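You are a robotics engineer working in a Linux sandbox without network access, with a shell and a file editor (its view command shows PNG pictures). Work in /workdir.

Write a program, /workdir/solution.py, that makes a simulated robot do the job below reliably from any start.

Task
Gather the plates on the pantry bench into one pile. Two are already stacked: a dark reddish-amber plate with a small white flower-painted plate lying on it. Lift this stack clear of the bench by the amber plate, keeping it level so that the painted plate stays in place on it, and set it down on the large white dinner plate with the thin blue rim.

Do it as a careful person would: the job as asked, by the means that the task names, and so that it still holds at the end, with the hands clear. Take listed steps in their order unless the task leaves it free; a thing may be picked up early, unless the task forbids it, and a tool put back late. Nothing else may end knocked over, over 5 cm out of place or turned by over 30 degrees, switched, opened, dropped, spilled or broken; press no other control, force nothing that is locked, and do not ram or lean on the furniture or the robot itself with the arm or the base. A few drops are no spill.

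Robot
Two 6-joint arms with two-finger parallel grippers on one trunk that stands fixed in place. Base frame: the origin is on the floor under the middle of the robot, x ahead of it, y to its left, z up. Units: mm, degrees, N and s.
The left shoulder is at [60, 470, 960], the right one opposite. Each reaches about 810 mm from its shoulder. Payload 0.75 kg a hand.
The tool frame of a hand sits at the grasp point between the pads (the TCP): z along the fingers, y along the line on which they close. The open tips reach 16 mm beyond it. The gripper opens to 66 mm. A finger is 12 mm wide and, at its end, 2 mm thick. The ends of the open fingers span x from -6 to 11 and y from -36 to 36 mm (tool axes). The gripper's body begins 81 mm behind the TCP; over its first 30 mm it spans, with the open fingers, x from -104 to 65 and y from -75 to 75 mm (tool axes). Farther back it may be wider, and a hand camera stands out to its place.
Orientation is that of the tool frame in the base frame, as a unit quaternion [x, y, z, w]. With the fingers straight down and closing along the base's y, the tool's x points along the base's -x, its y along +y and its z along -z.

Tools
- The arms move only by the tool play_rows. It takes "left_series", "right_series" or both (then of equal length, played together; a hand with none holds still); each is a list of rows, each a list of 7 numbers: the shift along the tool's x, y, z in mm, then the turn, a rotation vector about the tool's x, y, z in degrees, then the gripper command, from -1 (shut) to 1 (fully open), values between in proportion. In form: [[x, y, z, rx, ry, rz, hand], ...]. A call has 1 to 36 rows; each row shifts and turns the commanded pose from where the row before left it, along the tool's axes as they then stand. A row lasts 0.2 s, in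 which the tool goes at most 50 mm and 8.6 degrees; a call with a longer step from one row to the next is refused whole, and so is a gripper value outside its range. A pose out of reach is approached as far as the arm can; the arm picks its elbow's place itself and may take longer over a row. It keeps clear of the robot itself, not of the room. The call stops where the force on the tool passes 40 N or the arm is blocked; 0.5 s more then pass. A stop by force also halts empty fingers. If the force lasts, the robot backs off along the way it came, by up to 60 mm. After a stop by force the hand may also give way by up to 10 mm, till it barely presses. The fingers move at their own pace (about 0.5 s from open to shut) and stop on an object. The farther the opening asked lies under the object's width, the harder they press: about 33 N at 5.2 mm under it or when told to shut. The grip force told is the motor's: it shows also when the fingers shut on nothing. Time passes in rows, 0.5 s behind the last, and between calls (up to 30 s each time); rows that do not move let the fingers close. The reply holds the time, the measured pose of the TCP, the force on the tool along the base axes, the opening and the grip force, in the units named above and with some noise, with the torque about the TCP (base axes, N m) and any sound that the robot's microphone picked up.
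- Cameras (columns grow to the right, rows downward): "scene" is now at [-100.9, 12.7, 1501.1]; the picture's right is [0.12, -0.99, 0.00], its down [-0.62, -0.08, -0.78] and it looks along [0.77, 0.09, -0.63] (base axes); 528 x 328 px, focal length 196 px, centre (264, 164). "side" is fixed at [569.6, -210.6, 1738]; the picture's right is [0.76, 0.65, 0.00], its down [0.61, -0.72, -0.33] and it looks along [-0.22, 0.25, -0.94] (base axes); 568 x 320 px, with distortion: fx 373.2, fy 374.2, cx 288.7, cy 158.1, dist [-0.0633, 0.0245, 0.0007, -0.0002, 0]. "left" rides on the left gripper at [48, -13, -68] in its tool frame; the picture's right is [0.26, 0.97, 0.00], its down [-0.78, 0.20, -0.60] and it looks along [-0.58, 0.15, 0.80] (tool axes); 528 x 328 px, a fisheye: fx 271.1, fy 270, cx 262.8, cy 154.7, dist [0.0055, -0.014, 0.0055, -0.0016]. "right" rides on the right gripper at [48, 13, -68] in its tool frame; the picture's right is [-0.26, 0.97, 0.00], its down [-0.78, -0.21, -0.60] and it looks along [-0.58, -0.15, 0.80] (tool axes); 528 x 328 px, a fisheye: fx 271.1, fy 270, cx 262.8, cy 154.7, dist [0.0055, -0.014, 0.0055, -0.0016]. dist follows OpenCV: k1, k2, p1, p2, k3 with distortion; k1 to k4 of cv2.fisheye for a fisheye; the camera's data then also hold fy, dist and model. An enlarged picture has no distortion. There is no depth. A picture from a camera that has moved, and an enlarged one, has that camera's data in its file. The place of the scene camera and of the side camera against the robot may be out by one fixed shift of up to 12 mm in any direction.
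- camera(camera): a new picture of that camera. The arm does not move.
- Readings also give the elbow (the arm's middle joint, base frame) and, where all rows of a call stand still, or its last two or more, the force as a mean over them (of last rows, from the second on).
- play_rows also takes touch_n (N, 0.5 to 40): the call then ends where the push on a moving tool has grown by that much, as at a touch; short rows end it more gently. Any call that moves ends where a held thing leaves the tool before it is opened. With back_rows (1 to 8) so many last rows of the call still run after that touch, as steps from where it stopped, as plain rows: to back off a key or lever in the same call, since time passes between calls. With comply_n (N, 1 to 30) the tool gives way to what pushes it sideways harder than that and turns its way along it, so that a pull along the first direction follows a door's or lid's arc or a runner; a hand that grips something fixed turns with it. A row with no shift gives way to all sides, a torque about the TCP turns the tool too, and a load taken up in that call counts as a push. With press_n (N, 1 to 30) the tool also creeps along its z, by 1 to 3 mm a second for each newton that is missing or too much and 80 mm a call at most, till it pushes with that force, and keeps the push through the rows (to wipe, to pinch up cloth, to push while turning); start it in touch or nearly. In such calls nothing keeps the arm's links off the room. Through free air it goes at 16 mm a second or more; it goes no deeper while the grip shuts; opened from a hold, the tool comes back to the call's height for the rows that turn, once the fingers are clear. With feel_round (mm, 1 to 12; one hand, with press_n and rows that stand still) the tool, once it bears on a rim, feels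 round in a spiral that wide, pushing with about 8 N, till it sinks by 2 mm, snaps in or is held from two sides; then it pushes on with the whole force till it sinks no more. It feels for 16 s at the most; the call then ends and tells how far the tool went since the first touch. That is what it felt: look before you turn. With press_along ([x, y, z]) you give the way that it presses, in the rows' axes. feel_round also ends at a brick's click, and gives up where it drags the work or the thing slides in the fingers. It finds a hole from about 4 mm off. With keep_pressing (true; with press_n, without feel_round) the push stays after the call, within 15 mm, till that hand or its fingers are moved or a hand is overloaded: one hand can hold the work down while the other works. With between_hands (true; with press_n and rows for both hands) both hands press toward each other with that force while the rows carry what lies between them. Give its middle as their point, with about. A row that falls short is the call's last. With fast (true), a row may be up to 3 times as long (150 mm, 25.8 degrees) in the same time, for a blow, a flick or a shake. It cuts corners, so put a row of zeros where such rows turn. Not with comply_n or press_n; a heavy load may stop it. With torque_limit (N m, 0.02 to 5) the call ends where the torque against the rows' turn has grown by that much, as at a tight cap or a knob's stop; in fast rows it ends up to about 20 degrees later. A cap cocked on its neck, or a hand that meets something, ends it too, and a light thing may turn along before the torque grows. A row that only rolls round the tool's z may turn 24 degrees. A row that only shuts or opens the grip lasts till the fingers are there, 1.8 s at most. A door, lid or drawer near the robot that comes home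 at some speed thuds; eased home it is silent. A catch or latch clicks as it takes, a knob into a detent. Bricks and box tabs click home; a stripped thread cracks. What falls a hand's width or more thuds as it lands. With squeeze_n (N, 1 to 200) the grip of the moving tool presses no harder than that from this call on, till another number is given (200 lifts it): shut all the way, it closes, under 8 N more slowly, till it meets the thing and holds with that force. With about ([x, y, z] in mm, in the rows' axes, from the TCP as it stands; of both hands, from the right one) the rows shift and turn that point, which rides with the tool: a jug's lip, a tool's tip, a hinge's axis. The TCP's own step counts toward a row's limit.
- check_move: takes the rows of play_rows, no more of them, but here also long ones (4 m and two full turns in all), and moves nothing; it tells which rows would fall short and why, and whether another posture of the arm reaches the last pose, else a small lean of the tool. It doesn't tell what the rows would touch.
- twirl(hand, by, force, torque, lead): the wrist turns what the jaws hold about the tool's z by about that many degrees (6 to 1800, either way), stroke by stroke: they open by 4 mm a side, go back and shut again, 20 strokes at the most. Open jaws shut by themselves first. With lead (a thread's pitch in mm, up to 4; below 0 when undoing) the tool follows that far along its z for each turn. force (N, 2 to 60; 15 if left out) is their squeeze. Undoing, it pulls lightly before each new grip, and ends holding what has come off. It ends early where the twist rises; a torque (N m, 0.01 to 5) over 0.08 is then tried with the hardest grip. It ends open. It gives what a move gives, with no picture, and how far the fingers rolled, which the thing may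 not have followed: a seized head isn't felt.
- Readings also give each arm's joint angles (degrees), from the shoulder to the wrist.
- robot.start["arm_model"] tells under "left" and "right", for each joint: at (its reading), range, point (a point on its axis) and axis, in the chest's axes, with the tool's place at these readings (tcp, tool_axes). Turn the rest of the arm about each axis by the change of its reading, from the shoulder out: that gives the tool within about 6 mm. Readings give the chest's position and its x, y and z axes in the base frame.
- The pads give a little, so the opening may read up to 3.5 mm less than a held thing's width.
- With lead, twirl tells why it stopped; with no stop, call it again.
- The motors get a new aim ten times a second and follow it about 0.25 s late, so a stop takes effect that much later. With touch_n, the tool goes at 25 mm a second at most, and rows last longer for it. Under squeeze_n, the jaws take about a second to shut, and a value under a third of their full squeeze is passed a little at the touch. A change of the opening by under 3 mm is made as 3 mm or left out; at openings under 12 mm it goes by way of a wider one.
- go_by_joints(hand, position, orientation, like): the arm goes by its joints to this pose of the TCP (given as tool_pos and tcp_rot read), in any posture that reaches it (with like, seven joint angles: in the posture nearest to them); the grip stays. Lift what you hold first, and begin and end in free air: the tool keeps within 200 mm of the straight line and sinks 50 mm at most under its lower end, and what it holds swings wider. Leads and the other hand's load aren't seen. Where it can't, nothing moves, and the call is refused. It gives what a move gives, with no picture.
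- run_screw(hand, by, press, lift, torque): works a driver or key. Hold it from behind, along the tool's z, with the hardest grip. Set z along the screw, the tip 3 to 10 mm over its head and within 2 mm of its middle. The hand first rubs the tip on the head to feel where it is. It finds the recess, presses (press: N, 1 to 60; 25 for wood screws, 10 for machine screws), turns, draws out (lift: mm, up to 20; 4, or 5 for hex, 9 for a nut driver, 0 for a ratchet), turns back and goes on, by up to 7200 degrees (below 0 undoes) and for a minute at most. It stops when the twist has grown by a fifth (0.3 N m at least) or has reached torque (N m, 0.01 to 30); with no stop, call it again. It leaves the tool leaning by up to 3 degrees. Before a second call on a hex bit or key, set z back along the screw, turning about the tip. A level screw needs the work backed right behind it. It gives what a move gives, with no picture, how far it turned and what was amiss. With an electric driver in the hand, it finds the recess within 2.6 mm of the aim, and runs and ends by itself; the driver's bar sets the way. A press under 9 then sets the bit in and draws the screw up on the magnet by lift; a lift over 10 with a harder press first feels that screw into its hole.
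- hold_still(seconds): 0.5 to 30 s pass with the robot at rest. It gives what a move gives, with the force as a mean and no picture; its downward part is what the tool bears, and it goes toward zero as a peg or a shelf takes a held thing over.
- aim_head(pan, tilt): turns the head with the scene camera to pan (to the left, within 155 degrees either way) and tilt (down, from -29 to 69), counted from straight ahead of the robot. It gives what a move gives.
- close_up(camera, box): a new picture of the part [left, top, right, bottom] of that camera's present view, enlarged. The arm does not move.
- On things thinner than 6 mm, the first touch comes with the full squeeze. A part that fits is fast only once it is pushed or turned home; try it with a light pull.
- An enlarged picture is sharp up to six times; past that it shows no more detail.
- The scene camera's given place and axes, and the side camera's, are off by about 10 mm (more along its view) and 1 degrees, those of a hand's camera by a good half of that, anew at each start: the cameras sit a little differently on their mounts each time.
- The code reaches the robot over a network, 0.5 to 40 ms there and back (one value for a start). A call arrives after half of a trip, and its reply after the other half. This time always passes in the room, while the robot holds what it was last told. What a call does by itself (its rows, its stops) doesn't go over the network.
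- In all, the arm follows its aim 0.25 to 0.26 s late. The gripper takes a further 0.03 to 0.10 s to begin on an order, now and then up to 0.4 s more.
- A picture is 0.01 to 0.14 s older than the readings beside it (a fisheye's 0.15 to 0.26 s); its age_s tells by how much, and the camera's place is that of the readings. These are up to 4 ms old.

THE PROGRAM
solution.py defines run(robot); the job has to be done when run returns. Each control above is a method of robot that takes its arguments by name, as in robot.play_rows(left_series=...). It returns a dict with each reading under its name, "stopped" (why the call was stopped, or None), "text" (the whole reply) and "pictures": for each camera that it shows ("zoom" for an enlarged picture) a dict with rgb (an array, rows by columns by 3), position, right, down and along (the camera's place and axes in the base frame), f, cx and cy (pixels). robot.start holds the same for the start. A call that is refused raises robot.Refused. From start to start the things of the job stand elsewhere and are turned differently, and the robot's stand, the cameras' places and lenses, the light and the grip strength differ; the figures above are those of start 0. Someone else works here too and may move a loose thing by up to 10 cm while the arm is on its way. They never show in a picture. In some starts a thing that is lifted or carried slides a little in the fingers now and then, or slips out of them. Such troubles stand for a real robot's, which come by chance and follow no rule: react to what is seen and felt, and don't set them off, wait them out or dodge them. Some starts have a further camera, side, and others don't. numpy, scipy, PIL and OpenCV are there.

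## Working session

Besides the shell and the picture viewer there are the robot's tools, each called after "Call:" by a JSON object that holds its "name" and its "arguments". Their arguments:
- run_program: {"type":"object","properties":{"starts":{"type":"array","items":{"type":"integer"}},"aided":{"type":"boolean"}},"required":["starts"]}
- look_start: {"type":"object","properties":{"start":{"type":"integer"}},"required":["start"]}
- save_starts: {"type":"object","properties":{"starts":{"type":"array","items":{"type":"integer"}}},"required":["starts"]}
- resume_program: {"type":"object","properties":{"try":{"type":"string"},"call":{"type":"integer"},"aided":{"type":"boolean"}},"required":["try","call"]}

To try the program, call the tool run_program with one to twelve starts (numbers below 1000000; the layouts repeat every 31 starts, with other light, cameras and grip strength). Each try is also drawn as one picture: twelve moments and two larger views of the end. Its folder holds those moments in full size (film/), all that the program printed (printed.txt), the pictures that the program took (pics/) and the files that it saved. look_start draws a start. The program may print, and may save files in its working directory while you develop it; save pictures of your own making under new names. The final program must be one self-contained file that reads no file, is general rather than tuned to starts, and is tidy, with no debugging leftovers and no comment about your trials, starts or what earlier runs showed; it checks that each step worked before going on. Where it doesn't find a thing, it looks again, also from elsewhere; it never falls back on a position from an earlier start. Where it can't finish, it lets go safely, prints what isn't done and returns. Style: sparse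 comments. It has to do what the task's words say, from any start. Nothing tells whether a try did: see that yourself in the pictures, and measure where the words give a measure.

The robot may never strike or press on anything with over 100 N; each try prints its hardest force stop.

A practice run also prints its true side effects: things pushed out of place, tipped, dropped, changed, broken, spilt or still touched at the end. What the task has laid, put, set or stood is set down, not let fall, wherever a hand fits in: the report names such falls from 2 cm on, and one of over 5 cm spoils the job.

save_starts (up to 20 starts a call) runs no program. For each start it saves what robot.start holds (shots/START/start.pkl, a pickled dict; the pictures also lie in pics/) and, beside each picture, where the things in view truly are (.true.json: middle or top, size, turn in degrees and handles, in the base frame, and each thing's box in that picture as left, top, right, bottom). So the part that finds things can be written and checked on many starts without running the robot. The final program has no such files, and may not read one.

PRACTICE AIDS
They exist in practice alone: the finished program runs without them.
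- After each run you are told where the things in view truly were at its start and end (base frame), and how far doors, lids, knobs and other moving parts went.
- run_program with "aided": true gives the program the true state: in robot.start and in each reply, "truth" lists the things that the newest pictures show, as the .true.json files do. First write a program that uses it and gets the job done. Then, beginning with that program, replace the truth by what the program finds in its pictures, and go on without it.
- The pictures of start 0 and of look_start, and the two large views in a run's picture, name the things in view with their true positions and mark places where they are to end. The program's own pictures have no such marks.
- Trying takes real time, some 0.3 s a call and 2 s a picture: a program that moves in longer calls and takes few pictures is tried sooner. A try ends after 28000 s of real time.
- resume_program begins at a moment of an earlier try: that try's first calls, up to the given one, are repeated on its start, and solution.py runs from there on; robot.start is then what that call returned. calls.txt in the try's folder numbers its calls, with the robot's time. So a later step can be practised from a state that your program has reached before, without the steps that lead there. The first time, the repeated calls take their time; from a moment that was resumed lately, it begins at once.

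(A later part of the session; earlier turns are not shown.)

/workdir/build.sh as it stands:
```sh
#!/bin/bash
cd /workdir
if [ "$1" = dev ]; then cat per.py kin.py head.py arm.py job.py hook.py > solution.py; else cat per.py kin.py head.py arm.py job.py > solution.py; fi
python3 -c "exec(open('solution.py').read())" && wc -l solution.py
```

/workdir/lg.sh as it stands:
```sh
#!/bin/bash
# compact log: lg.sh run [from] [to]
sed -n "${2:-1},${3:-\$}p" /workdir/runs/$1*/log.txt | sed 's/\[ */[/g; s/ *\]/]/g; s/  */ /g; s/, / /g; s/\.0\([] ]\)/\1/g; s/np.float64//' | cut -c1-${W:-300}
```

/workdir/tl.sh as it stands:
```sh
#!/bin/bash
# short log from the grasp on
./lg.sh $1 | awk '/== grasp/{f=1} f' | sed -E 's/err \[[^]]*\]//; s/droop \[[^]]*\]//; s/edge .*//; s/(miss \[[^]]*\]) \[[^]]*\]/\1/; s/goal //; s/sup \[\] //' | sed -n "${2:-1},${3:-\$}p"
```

Call:
{"name": "run_program", "arguments": {"starts": [1,8,10,12,26,3], "aided": true}}

```text
start 1: the program ran to its end; ended at 180 s after 136 calls; force stops 0; side effects: none; picture: runs/016_start1/film.png
truly, at the start (base frame, mm): amber dessert plate middle [400.0, 24.0, 891.0], turned 90.0 degrees; dinner plate middle [410.0, 270.0, 892.0], turned -81.0 degrees; painted plate middle [400.0, 24.0, 891.0], turned 90.0 degrees; beaker of coffee beans middle [420.0, -286.0, 923.0], turned -90.0 degrees; clay wine jug middle [400.0, 482.0, 945.0], turned -90.0 degrees; coffee mill crank middle [593.0, -300.0, 1022.0], turned to 0.0 degrees (shut 0.0, open 360.0)
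truly, at the end (base frame, mm): amber dessert plate middle [417.0, 270.0, 896.0], turned 90.0 degrees; dinner plate middle [410.0, 270.0, 892.0], turned -81.0 degrees; lid middle [400.0, -600.0, 1004.0], turned -90.0 degrees; clay wine jug middle [400.0, 482.0, 945.0], turned -90.0 degrees; screw jar of lentils middle [400.0, -600.0, 944.0], turned -90.0 degrees; beaker of coffee beans middle [420.0, -286.0, 923.0], turned -90.0 degrees; painted plate middle [420.0, 271.0, 896.0], turned 89.0 degrees; lid middle [400.0, -750.0, 1004.0], turned -90.0 degrees; coffee mill crank middle [593.0, -300.0, 1022.0], turned to 0.0 degrees (shut 0.0, open 360.0); meat mincer crank middle [593.0, 550.0, 1022.0], turned to 0.0 degrees (shut 0.0, open 360.0); screw jar of chickpeas middle [400.0, -750.0, 944.0], turned -90.0 degrees; steel oil can middle [400.0, 734.0, 943.0], turned -90.0 degrees
truly, parts that move: coffee mill crank turns from 0 (shut) to 360 (open) degrees: 0 at the start, 0 to 0 on the way, 0 at the end; meat mincer crank turns from 0 (shut) to 360 (open) degrees: 0 at the start, 0 to 0 on the way, 0 at the end; burger press ram slides from 0 (shut) to 85 (open) mm: 0 at the start, 0 to 0 on the way, 0 at the end
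transfer: the amber plate is not between the fingers
The stack lies on the dinner plate.
{'tilt': 11, 'calls': 136, 'top': 915.0, 'fault': ('drop', 1), 't': 178.5, 'seen_tilt': 10.9}

start 8: the program ran to its end; ended at 197 s after 151 calls; force stops 0; side effects: none; picture: runs/016_start8/film.png
truly, at the start (base frame, mm): amber dessert plate middle [400.0, -112.0, 891.0], turned 90.0 degrees; dinner plate middle [453.0, 236.0, 892.0], turned 80.0 degrees; painted plate middle [400.0, -112.0, 891.0], turned 90.0 degrees; clay wine jug middle [400.0, 532.0, 945.0], turned -90.0 degrees; coffee mill crank middle [593.0, -250.0, 1022.0], turned to 0.0 degrees (shut 0.0, open 360.0); burger press ram middle [730.0, 250.0, 1045.0], slid to 0.0 (shut 0.0, open 85.0); beaker of coffee beans middle [420.0, -422.0, 923.0], turned -90.0 degrees; meat mincer crank middle [593.0, 600.0, 1022.0], turned to 0.0 degrees (shut 0.0, open 360.0); burger press lever middle [760.0, 202.0, 1230.0], turned to 0.0 degrees (shut 0.0, open 100.0)
truly, at the end (base frame, mm): amber dessert plate middle [457.0, 235.0, 896.0], turned 99.0 degrees; dinner plate middle [453.0, 236.0, 892.0], turned 80.0 degrees; lid middle [400.0, -550.0, 1004.0], turned -90.0 degrees; screw jar of lentils middle [400.0, -550.0, 944.0], turned -90.0 degrees; beaker of coffee beans middle [420.0, -422.0, 923.0], turned -90.0 degrees; clay wine jug middle [400.0, 532.0, 945.0], turned -90.0 degrees; lid middle [400.0, -700.0, 1004.0], turned -90.0 degrees; screw jar of chickpeas middle [400.0, -700.0, 944.0], turned -90.0 degrees; coffee mill crank middle [593.0, -250.0, 1022.0], turned to 0.0 degrees (shut 0.0, open 360.0); painted plate middle [457.0, 233.0, 896.0], turned 99.0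 degrees; meat mincer crank middle [593.0, 600.0, 1022.0], turned to 0.0 degrees (shut 0.0, open 360.0)
truly, parts that move: coffee mill crank turns from 0 (shut) to 360 (open) degrees: 0 at the start, 0 to 0 on the way, 0 at the end; burger press ram slides from 0 (shut) to 85 (open) mm: 0 at the start, 0 to 0 on the way, 0 at the end; meat mincer crank turns from 0 (shut) to 360 (open) degrees: 0 at the start, 0 to 0 on the way, 0 at the end; burger press lever turns from 0 (shut) to 100 (open) degrees: 0 at the start, 0 to 0 on the way, 0 at the end
transfer: the amber plate is not between the fingers
The stack lies on the dinner plate.
{'tilt': 13, 'calls': 151, 'top': 918.0, 'fault': ('drop', 4), 't': 194.8, 'seen_tilt': 6.4}

start 10: the program ran to its end; ended at 170 s after 135 calls; force stops 0; side effects: none; picture: runs/016_start10/film.png
truly, at the start (base frame, mm): amber dessert plate middle [400.0, -33.0, 891.0], turned 90.0 degrees; dinner plate middle [438.0, 213.0, 892.0], turned 10.0 degrees; painted plate middle [400.0, -33.0, 891.0], turned 90.0 degrees; clay wine jug middle [400.0, 431.0, 945.0], turned -90.0 degrees; beaker of coffee beans middle [420.0, -343.0, 923.0], turned -90.0 degrees; coffee mill crank middle [593.0, -350.0, 1022.0], turned to 0.0 degrees (shut 0.0, open 360.0); meat mincer crank middle [593.0, 500.0, 1022.0], turned to 0.0 degrees (shut 0.0, open 360.0)
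truly, at the end (base frame, mm): amber dessert plate middle [443.0, 211.0, 896.0], turned 103.0 degrees; dinner plate middle [438.0, 213.0, 892.0], turned 11.0 degrees; clay wine jug middle [400.0, 431.0, 945.0], turned -90.0 degrees; lid middle [400.0, -650.0, 1004.0], turned -90.0 degrees; beaker of coffee beans middle [420.0, -343.0, 923.0], turned -90.0 degrees; screw jar of lentils middle [400.0, -650.0, 944.0], turned -90.0 degrees; meat mincer crank middle [593.0, 500.0, 1022.0], turned to 0.0 degrees (shut 0.0, open 360.0); coffee mill crank middle [593.0, -350.0, 1022.0], turned to 0.0 degrees (shut 0.0, open 360.0); steel oil can middle [400.0, 683.0, 943.0], turned -90.0 degrees; painted plate middle [444.0, 211.0, 896.0], turned 102.0 degrees; lid middle [400.0, -800.0, 1004.0], turned -90.0 degrees
truly, parts that move: coffee mill crank turns from 0 (shut) to 360 (open) degrees: 0 at the start, 0 to 0 on the way, 0 at the end; meat mincer crank turns from 0 (shut) to 360 (open) degrees: 0 at the start, 0 to 0 on the way, 0 at the end; wine cask tap turns from 0 (shut) to 90 (open) degrees: 0 at the start, 0 to 0 on the way, 0 at the end; burger press ram slides from 0 (shut) to 85 (open) mm: 0 at the start, 0 to 0 on the way, 0 at the end
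transfer: the amber plate is not between the fingers
The stack lies on the dinner plate.
{'tilt': 13, 'calls': 135, 'top': 918.0, 'fault': ('drop', 4), 't': 168.9, 'seen_tilt': 12.2}

start 12: the program ran to its end; ended at 199 s after 154 calls; force stops 0; side effects: none; picture: runs/016_start12/film.png
truly, at the start (base frame, mm): amber dessert plate middle [400.0, -72.0, 891.0], turned 90.0 degrees; dinner plate middle [402.0, 256.0, 892.0], turned 80.0 degrees; painted plate middle [400.0, -72.0, 891.0], turned 90.0 degrees; clay wine jug middle [400.0, 482.0, 945.0], turned -90.0 degrees; beaker of coffee beans middle [420.0, -382.0, 923.0], turned -90.0 degrees; coffee mill crank middle [593.0, -300.0, 1022.0], turned to 0.0 degrees (shut 0.0, open 360.0)
truly, at the end (base frame, mm): amber dessert plate middle [414.0, 256.0, 896.0], turned 100.0 degrees; dinner plate middle [412.0, 256.0, 892.0], turned 80.0 degrees; lid middle [400.0, -600.0, 1004.0], turned -90.0 degrees; clay wine jug middle [400.0, 482.0, 945.0], turned -90.0 degrees; beaker of coffee beans middle [420.0, -382.0, 923.0], turned -90.0 degrees; screw jar of lentils middle [400.0, -600.0, 944.0], turned -90.0 degrees; painted plate middle [416.0, 256.0, 896.0], turned 100.0 degrees; coffee mill crank middle [593.0, -300.0, 1022.0], turned to 0.0 degrees (shut 0.0, open 360.0); lid middle [400.0, -750.0, 1004.0], turned -90.0 degrees; meat mincer crank middle [593.0, 550.0, 1022.0], turned to 0.0 degrees (shut 0.0, open 360.0); screw jar of chickpeas middle [400.0, -750.0, 944.0], turned -90.0 degrees; steel oil can middle [400.0, 734.0, 943.0], turned -90.0 degrees; wine cask tap middle [60.0, 725.0, 912.0], turned to 0.0 degrees (shut 0.0, open 90.0)
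truly, parts that move: coffee mill crank turns from 0 (shut) to 360 (open) degrees: 0 at the start, 0 to 0 on the way, 0 at the end; meat mincer crank turns from 0 (shut) to 360 (open) degrees: 0 at the start, 0 to 0 on the way, 0 at the end; wine cask tap turns from 0 (shut) to 90 (open) degrees: 0 at the start, 0 to 0 on the way, 0 at the end; burger press ram slides from 0 (shut) to 85 (open) mm: 0 at the start, 0 to 0 on the way, 0 at the end
transfer: the amber plate is not between the fingers
The stack lies on the dinner plate.
{'tilt': 7, 'calls': 154, 'top': 918.0, 'fault': ('drop', 6), 't': 197.6, 'seen_tilt': 6.1}

start 26: the program ran to its end; ended at 115 s after 94 calls; force stops 0; side effects: none; picture: runs/016_start26/film.png
truly, at the start (base frame, mm): amber dessert plate middle [400.0, -82.0, 891.0], turned 90.0 degrees; dinner plate middle [438.0, 207.0, 892.0], turned -98.0 degrees; painted plate middle [400.0, -82.0, 891.0], turned 90.0 degrees; coffee mill crank middle [593.0, -250.0, 1022.0], turned to 0.0 degrees (shut 0.0, open 360.0); beaker of coffee beans middle [420.0, -392.0, 923.0], turned -90.0 degrees; clay wine jug middle [400.0, 532.0, 945.0], turned -90.0 degrees; burger press ram middle [730.0, 250.0, 1045.0], slid to 0.0 (shut 0.0, open 85.0)
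truly, at the end (base frame, mm): amber dessert plate middle [440.0, 206.0, 896.0], turned 102.0 degrees; dinner plate middle [438.0, 207.0, 892.0], turned -98.0 degrees; lid middle [400.0, -550.0, 1004.0], turned -90.0 degrees; clay wine jug middle [400.0, 532.0, 945.0], turned -90.0 degrees; screw jar of lentils middle [400.0, -550.0, 944.0], turned -90.0 degrees; beaker of coffee beans middle [420.0, -392.0, 923.0], turned -90.0 degrees; screw jar of chickpeas middle [400.0, -700.0, 944.0], turned -90.0 degrees; painted plate middle [439.0, 205.0, 896.0], turned 102.0 degrees; meat mincer crank middle [593.0, 600.0, 1022.0], turned to 0.0 degrees (shut 0.0, open 360.0); coffee mill crank middle [593.0, -250.0, 1022.0], turned to 0.0 degrees (shut 0.0, open 360.0)
truly, parts that move: coffee mill crank turns from 0 (shut) to 360 (open) degrees: 0 at the start, 0 to 0 on the way, 0 at the end; burger press ram slides from 0 (shut) to 85 (open) mm: 0 at the start, 0 to 0 on the way, 0 at the end; meat mincer crank turns from 0 (shut) to 360 (open) degrees: 0 at the start, 0 to 0 on the way, 0 at the end
The stack lies on the dinner plate.
{'tilt': 10, 'calls': 94, 'top': 917.0, 'fault': ('soft', 3), 't': 113.5, 'seen_tilt': 7.5}

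start 3: the program ran to its end; ended at 136 s after 111 calls; force stops 0; side effects: none; picture: runs/016_start3/film.png
truly, at the start (base frame, mm): amber dessert plate middle [450.0, -46.0, 891.0], turned 90.0 degrees; dinner plate middle [462.0, 273.0, 892.0], turned -152.0 degrees; lid middle [450.0, -700.0, 1004.0], turned -90.0 degrees; lid middle [450.0, -550.0, 1004.0], turned -90.0 degrees; screw jar of chickpeas middle [450.0, -700.0, 944.0], turned -90.0 degrees; screw jar of lentils middle [450.0, -550.0, 944.0], turned -90.0 degrees; lid middle [450.0, -850.0, 1004.0], turned -90.0 degrees; screw jar of rice middle [450.0, -850.0, 944.0], turned -90.0 degrees; clay wine jug middle [450.0, 532.0, 945.0], turned -90.0 degrees; beaker of coffee beans middle [470.0, -356.0, 923.0], turned -90.0 degrees; scale needle middle [714.0, -700.0, 985.0], turned to 0.0 degrees (shut -20.0, open 320.0); meat mincer crank middle [643.0, 600.0, 1022.0], turned to 0.0 degrees (shut 0.0, open 360.0); burger press ram middle [780.0, 250.0, 1045.0], slid to 0.0 (shut 0.0, open 85.0); scale pan middle [780.0, -700.0, 1132.0], slid to 0.0 (shut -1.0, open 21.0); painted plate middle [450.0, -46.0, 891.0], turned 90.0 degrees
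truly, at the end (base frame, mm): amber dessert plate middle [465.0, 272.0, 896.0], turned 95.0 degrees; dinner plate middle [462.0, 273.0, 892.0], turned -152.0 degrees; lid middle [450.0, -550.0, 1004.0], turned -90.0 degrees; clay wine jug middle [450.0, 532.0, 945.0], turned -90.0 degrees; screw jar of lentils middle [450.0, -550.0, 944.0], turned -90.0 degrees; beaker of coffee beans middle [470.0, -356.0, 923.0], turned -90.0 degrees; lid middle [450.0, -700.0, 1004.0], turned -90.0 degrees; painted plate middle [464.0, 272.0, 896.0], turned 95.0 degrees; screw jar of chickpeas middle [450.0, -700.0, 944.0], turned -90.0 degrees; meat mincer crank middle [643.0, 600.0, 1022.0], turned to 0.0 degrees (shut 0.0, open 360.0); coffee mill crank middle [643.0, -250.0, 1022.0], turned to 0.0 degrees (shut 0.0, open 360.0)
truly, parts that move: scale needle turns from -20 (shut) to 320 (open) degrees: 0 at the start, 0 to 0 on the way, 0 at the end; meat mincer crank turns from 0 (shut) to 360 (open) degrees: 0 at the start, 0 to 0 on the way, 0 at the end; burger press ram slides from 0 (shut) to 85 (open) mm: 0 at the start, 0 to 0 on the way, 0 at the end; scale pan slides from -1 (shut) to 21 (open) mm: 0 at the start, 0 to 0 on the way, 0 at the end; coffee mill crank turns from 0 (shut) to 360 (open) degrees: 0 at the start, 0 to 0 on the way, 0 at the end
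The stack lies on the dinner plate.
{'tilt': 7, 'calls': 111, 'top': 919.0, 'fault': ('dinner', 4), 't': 133.8, 'seen_tilt': 6.3}
```

```bash
cd /workdir && for s in 10 12; do echo ---- $s; ./tl.sh 016_start$s | awk '/FAULT/{f=1} f' | sed -E 's/F \[[^]]*\]//; s/fix \[[^]]*\] \[[^]]*\]//' | cut -c1-190; done
```

```text
---- 10
FAULT drop T[411 133 928] 1 916 D[438 213] P0
TROUBLE the amber plate is not between the fingers
 57 move x1 [300.9 123.9 940.6] p10 miss [0.2 -0.6 -0.5] gap 16   T[406 144 910] 12 871 D[438 213] P1
== withdraw None heading 0 
== survey None heading 0 
 65 move x1 [244.8 161.2 1013.2] p39 miss [0.4 -0.3 -0.9] gap 65.8   T[406 144 910] 12 871 D[438 213] P1
 68 LOOK r169.9 h111.6 p38.6  sup [0.68 0.84 1] [0.82 1 1] stack [403.8 137.3 890.1] [5.3 10.9] [0.9 0.3]  T[406 144 910] 12 871 D[438 213] P1
 69 move x1 [274.6 150.2 956.2] p39 miss [0.6 -0.8 0.1] gap 21.6   T[406 144 910] 12 871 D[438 213] P1
 72 LOOK r135.9 h55.9 p36.1  sup [0.38 0.52 0.66] [0.72 1 1] stack [403.9 137.3 890.] [5.4 10.9] [0.9 0.3]  T[406 144 910] 12 871 D[438 213] P1
 76 move x3 [291.2 145.1 930.] p32 miss [-0.7 -0.7 1.9] gap 21.6   T[406 144 910] 12 871 D[438 213] P1
 79 LOOK r115.3 h29.9 p27.1  sup [0.35 0.38 0.63] [0.81 1 1] stack [403.7 137.3 890.2] [5.4 10.9] [0.9 0.2]  T[406 144 910] 12 871 D[438 213] P1
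 80 move x1 [293.7 142.3 916.2] p32 miss [0.4 -0.6 0.5] gap 21.6   T[406 144 910] 12 871 D[438 213] P1
 83 LOOK r112.8 h16.2 p27.3  sup [0.23 0.38 0.57] [0.82 1 1] stack [403.7 137.3 890.2] [5.4 10.9] [0.9 0.2]  T[406 144 910] 12 871 D[438 213] P1
 85 move x2 [309.6 141.9 914.2] p32 miss [-0. 0.2 0.8] gap 21.6   T[406 144 910] 12 871 D[438 213] P1
 87 move x2 [329.5 141.5 911.8] p32 miss [0.9 0.5 0.6] gap 21.6   T[406 144 910] 12 871 D[438 213] P1
 90 LOOK r76.4 h15.2 p26.8  sup [0.32 0.22 0.71] [0.72 0.83 1] stack [403.7 137.3 890.2] [5.4 10.9] [0.9 0.2]  T[406 144 910] 12 871 D[438 213] P1
 91 move x1 [331.3 141.1 909.7] p32 miss [-0.4 0.9 -0.1] gap 5.9   T[406 144 910] 12 872 D[438 213] P1
== grasp 27 heading 0 
 92 move x1 [331.5 141.5 912.1] p24 miss [-1. 0.6 -1.6] gap 3.6   T[406 145 911] 13 870 D[438 213] P1
 93 move x1 [331.5 141.5 912.1] p20 miss [0.1 0. 1.2] gap 3.4   T[405 145 910] 11 873 D[438 213] P1
 95 move x2 [331.5 141.5 912.1] p16 miss [-0.3 -0.5 1.6] gap 3.4   T[405 147 913] 11 880 D[438 213] P1
 97 move x2 [333.6 145.7 933.6] p16 miss [0.7 0.8 -0.6] gap 3.6   T[407 151 936] 11 902 D[438 213] P1
 98 LOOK r74 h13.5 p11  [0.78 1 1] stack [405.4 144. 916.3] [2.4 10.5] [1. 0.3]  T[407 151 936] 11 902 D[438 213] P1
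 99 move x1 [329.7 137.3 921.9] p11 miss [0.2 -0.5 -0.7] gap 3.6   T[404 142 929] 0 918 D[438 213] P1
 100 LOOK r74 h13.5 p11  [0.82 1 1] stack [402.8 137.1 909.4] [-0.3 -0.1] [1.1 0.4]  T[404 142 929] 0 918 D[438 213] P1
== lift None heading 0 
 102 move x1 [339.7 207.5 921.9] p11 miss [-0. 0.4 -0.3] gap 3.6   T[414 213 926] 0 915 D[438 213] P1
 103 LOOK r74 h13.5 p11  [0.78 1 1] stack [414.3 208.1 906.4] [-0.3 0.2] [1.1 0.4]  T[414 213 926] 0 915 D[438 213] P1
 105 move x1 [339.8 207.5 907.9] p11 miss [0.1 0.3 -0.3] gap 3.6   T[414 212 915] 1 903 D[438 213] P1
 106 LOOK r74 h13.5 p11  [0.82 1 1] stack [414.2 207.2 895.] [-0.5 0.1] [1.1 0.5]  T[414 212 915] 1 903 D[438 213] P1
 107 move x1 [339.8 207.5 903.2] p12 miss [0.3 0.9 -1.4] gap 3.6   T[413 211 910] 1 898 D[438 213] P1
 108 move x1 [339.8 207.5 902.] p16 miss [-0.7 -0.1 -0.2] gap 3.6   T[413 210 904] 5 884 D[438 213] P1
 109 LOOK r74 h13.5 p11.1  [0.78 1 1] stack [411.6 205.2 883.8] [4.7 0.4] [1. 0.3]  T[413 210 904] 5 884 D[438 213] P1
 111 move x2 [339.8 207.5 900.5] p22 miss [-0.2 0.4 -0.8] gap 4.2   T[413 210 901] 6 879 D[438 213] P1
 112 LOOK r74 h13.5 p15.7  [0.74 0.94 1] stack [411.4 204.9 881.5] [6. 0.1] [1. 0.3]  T[413 210 901] 6 879 D[438 213] P1
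 113 move x1 [339.8 207.5 899.1] p30 miss [-0.4 0.4 -2.3] gap 5.6   T[413 210 902] 6 879 D[438 213] P1
 114 LOOK r74 h13.5 p23.4  [0.75 0.86 0.98] stack [411.5 204.9 881.8] [6.3 0.4] [1. 0.3]  T[413 210 902] 6 879 D[438 213] P1
 hand blind
== deliver None heading 0 
 118 move x2 [337.7 204.4 898.9] p38 miss [-1. -0.1 -1.] gap 8.4   T[413 209 901] 6 879 D[438 213] P1
 119 move x1 [346.4 205.3 896.7] p38 miss [0.9 1.6 -0.] gap 9   T[420 207 900] 5 880 D[438 213] P1
 120 move x1 [355.2 206.2 894.7] p38 miss [1. 0.6 -0.7] gap 9   T[429 209 900] 4 881 D[438 213] P1
 121 move x1 [364. 207. 892.4] p38 miss [0.1 0.2 0.3] gap 9.8   T[439 211 898] 3 882 D[438 213] P1
 122 LOOK r74 h13.5 p35.3  [0.73 0.72 0.82] stack [438.3 205.3 878.8] [2.8 0.1] [1.1 0.4]  T[439 211 898] 3 882 D[438 213] P1
 124 LOOK r74.4 h11.6 p37.1  sup [0.19 0.38 0.78] [0.73 0.72 0.82] stack [438.3 205.3 878.8] [2.8 0.1] [1.1 0.4]  T[439 211 898] 3 882 D[438 213] P1
== centre None heading 0 
 126 move x1 [366.3 202.2 896.5] p39 miss [-0.8 -1.5 0.2] gap 15.7   T[442 212 898] 2 883 D[438 213] P1
 128 move x2 [351.3 202.4 902.8] p39 miss [-0.4 -1.6 -1.9] gap 15.7   T[443 211 896] 0 885 D[438 213] P1
 129 move x1 [316.3 202.9 917.5] p39 miss [-0.8 -0. -1.9] gap 15.7   T[443 211 896] 0 885 D[438 213] P1
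== withdraw None heading 0 
== survey None heading 0 
---- 12
FAULT drop T[378 257 922] 2 906 D[402 256] P1
TROUBLE the amber plate is not between the fingers
 67 move x1 [290.9 254.8 924.7] p10 miss [-0.1 -0.3 -0.8] gap 16.1   T[374 257 901] 6 879 D[402 256] P3
 68 move x1 [275.9 254.8 931.] p10 miss [0.4 0.9 -0.7] gap 16.1   T[374 257 901] 6 879 D[402 256] P3
 69 move x1 [240.9 254.9 945.7] p10 miss [0.8 0.4 -0.9] gap 16.1   T[374 257 901] 6 879 D[402 256] P3
== withdraw None heading 0 
== survey None heading 0 
 77 move x1 [233.3 256.8 995.7] p41 miss [-1. -0.2 -0.8] gap 66   T[374 257 901] 6 879 D[402 256] P3
 80 LOOK r175.5 h108 p36  sup [0.52 0.69 0.94] [0.83 1 1] stack [391.6 256.1 869.4] [5.7 0.3] [2.6 -0.2]  T[374 257 901] 6 879 D[402 256] P3
 81 move x1 [262.7 256.5 937.5] p41 miss [-0.3 0.8 -2.4] gap 22.3   T[374 257 901] 6 879 D[402 256] P3
 84 LOOK r135.8 h57.7 p34.7  sup [0.32 0.38 0.6] [0.73 1 1] stack [391.6 256.1 869.4] [5.7 0.3] [2.6 -0.2]  T[374 257 901] 6 879 D[402 256] P3
 86 move x1 [279.1 256.3 910.7] p37 miss [0.3 -0.5 1.] gap 22.3   T[374 257 901] 6 879 D[402 256] P3
 89 LOOK r116.3 h29.9 p30.7  sup [0.18 0.21 0.59] [0.72 1 1] stack [391.5 256.1 869.4] [5.7 0.3] [2.6 -0.2]  T[374 257 901] 6 879 D[402 256] P3
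 91 move x2 [281.7 256.2 896.5] p37 miss [0.2 0.2 -0.4] gap 22.3   T[374 257 901] 6 879 D[402 256] P3
 94 LOOK r117.4 h18.4 p31.1  sup [0.24 0.12 0.56] [0.75 1 1] stack [391.6 256.1 869.3] [5.7 0.3] [2.6 -0.2]  T[374 257 901] 6 879 D[402 256] P3
 96 move x2 [281.8 256.3 896.4] p37 miss [0.3 -0.6 0.7] gap 22.3   T[374 257 901] 6 879 D[402 256] P3
 99 LOOK r113.8 h16 p30.9  sup [0.26 0.12 0.53] [0.74 1 1] stack [391.6 256.1 869.4] [5.7 0.3] [2.6 -0.2]  T[374 257 901] 6 879 D[402 256] P3
 100 move x1 [297.6 256.2 894.4] p37 miss [0.5 -0.5 0.5] gap 22.3   T[374 257 901] 6 879 D[402 256] P3
 102 move x2 [316.2 256.2 892.5] p37 miss [-0.4 0.4 -0.9] gap 22.6   T[382 257 901] 6 879 D[410 256] P3
 105 LOOK r78.9 h14.5 p30.2  sup [0.27 0.23 0.37] [0.68 0.88 1] stack [399.6 256.3 869.3] [5.7 -0.] [2.6 -0.2]  T[382 257 901] 6 879 D[410 256] P3
 106 move x1 [326. 256.3 889.4] p37 miss [-1.5 -0.8 -0.5] gap 6.8   T[384 257 901] 6 879 D[412 256] P3
== grasp 31 heading 0 
 107 move x1 [326.2 256.3 892.] p31 miss [-0.2 1.2 -1.1] gap 5   T[383 257 902] 7 878 D[412 256] P3
 109 move x2 [326.2 256.3 892.3] p25 miss [0.2 0.8 -0.1] gap 3.7   T[383 257 902] 7 878 D[412 256] P3
 110 move x1 [326.2 256.3 892.3] p21 miss [-0.2 0.2 0.9] gap 3.7   T[383 258 901] 6 879 D[412 256] P3
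 113 move x3 [326.2 256.3 892.3] p17 miss [0.6 0.8 -0.] gap 3.7   T[383 258 907] 3 890 D[412 256] P3
 114 move x1 [328.4 256.3 914.1] p17 miss [0.9 -1.4 1.2] gap 3.7   T[385 261 926] 3 909 D[412 256] P3
 115 LOOK r75.2 h13.5 p11  [0.79 1 1] stack [403.1 260. 894.1] [3.2 -0.1] [2.6 -0.]  T[385 261 926] 3 909 D[412 256] P3
 116 move x1 [324.3 256.3 910.2] p11 miss [0.6 -1.1 1.2] gap 3.7   T[380 261 928] 1 915 D[412 256] P3
 117 LOOK r75.2 h13.5 p11  [0.79 1 1] stack [399.5 260. 895.4] [-0.6 -0.7] [2.7 0.1]  T[380 261 928] 1 915 D[412 256] P3
== lift None heading 0 
 119 move x1 [331. 254.9 910.2] p11 miss [-0.5 -0.1 1.6] gap 3.7   T[388 256 929] 0 917 D[412 256] P3
 120 LOOK r75.2 h13.5 p11  [0.82 1 1] stack [406.7 254.6 897.1] [-0.4 -0.2] [2.7 0.]  T[388 256 929] 0 917 D[412 256] P3
 123 move x2 [331. 254.9 896.2] p11 miss [0.4 -0.5 0.6] gap 3.7   T[387 256 914] 0 903 D[412 256] P3
 124 LOOK r75.2 h13.5 p11  [0.71 1 1] stack [406.4 255.4 881.8] [0.1 0.2] [2.7 0.1]  T[387 256 914] 0 903 D[412 256] P3
 125 move x1 [331. 254.9 891.5] p12 miss [0.6 0.9 0.4] gap 3.7   T[387 254 909] 1 895 D[412 256] P3
 126 move x1 [331. 254.9 890.3] p16 miss [0.1 -0.1 -0.2] gap 3.7   T[386 254 903] 5 882 D[412 256] P3
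 127 LOOK r75.2 h13.5 p11.1  [0.71 1 1] stack [403.5 252.8 871.1] [5. 0.] [2.5 -0.1]  T[386 254 903] 5 882 D[412 256] P3
 129 move x2 [331. 254.9 888.7] p22 miss [-0.7 1.1 -0.9] gap 4   T[386 253 902] 6 879 D[412 256] P3
 130 LOOK r75.2 h13.5 p15.7  [0.75 1 1] stack [403.8 252.1 869.8] [6.1 0.3] [2.5 -0.1]  T[386 253 902] 6 879 D[412 256] P3
 131 move x1 [331. 254.9 887.7] p30 miss [-0.3 -1.7 -0.6] gap 5.6   T[386 254 901] 6 879 D[412 256] P3
 132 LOOK r75.2 h13.5 p24.1  [0.69 0.92 1] stack [403.5 252.5 869.5] [5.7 0.1] [2.5 -0.1]  T[386 254 901] 6 879 D[412 256] P3
 134 LOOK r75.2 h13.8 p26.3  sup [0.21 0.12 0.4] [0.69 0.92 1] stack [403.5 252.5 869.5] [5.7 0.1] [2.5 -0.1]  T[386 254 901] 6 879 D[412 256] P3
== deliver None heading 0 
 136 move x2 [328.1 251.4 888.1] p38 miss [0.3 0.1 -1.9] gap 7.8   T[384 253 901] 6 878 D[412 256] P3
 137 move x1 [337. 252.2 885.4] p38 miss [-0.7 2.4 -0.1] gap 7.8   T[395 251 900] 4 880 D[412 256] P3
 138 move x1 [345.9 253. 883.4] p38 miss [1.5 0.7 0.8] gap 8.4   T[402 253 899] 3 881 D[412 256] P3
 139 move x1 [354.9 253.8 881.1] p38 miss [1. -0.7 -1.] gap 8.4   T[411 255 899] 3 881 D[412 256] P3
 140 LOOK r75.4 h13.5 p35  [0.68 0.86 1] stack [429.3 253.7 867.] [3.2 -0.4] [2.6 -0.1]  T[411 255 899] 3 881 D[412 256] P3
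 142 LOOK r75.6 h12.4 p35  sup [0.2 0.2 0.44] [0.68 0.86 1] stack [429.3 253.7 867.] [3.2 -0.4] [2.6 -0.1]  T[411 255 899] 3 881 D[412 256] P3
== centre None heading 0 
 144 move x1 [356.9 253.5 886.6] p38 miss [-0.9 0.9 -0.9] gap 16.7   T[414 255 899] 3 882 D[412 256] P3
 146 move x2 [341.9 253.5 892.9] p38 miss [-0.1 1.3 -1.6] gap 16.4   T[414 256 896] 0 885 D[412 256] P2
 148 move x2 [306.9 253.6 907.6] p38 miss [1.4 -1.7 1.4] gap 16.4   T[414 256 896] 0 885 D[412 256] P2
== withdraw None heading 0 
== survey None heading 0 
```

```bash
cd /workdir && ./build.sh dev
```

```text
995 solution.py
```

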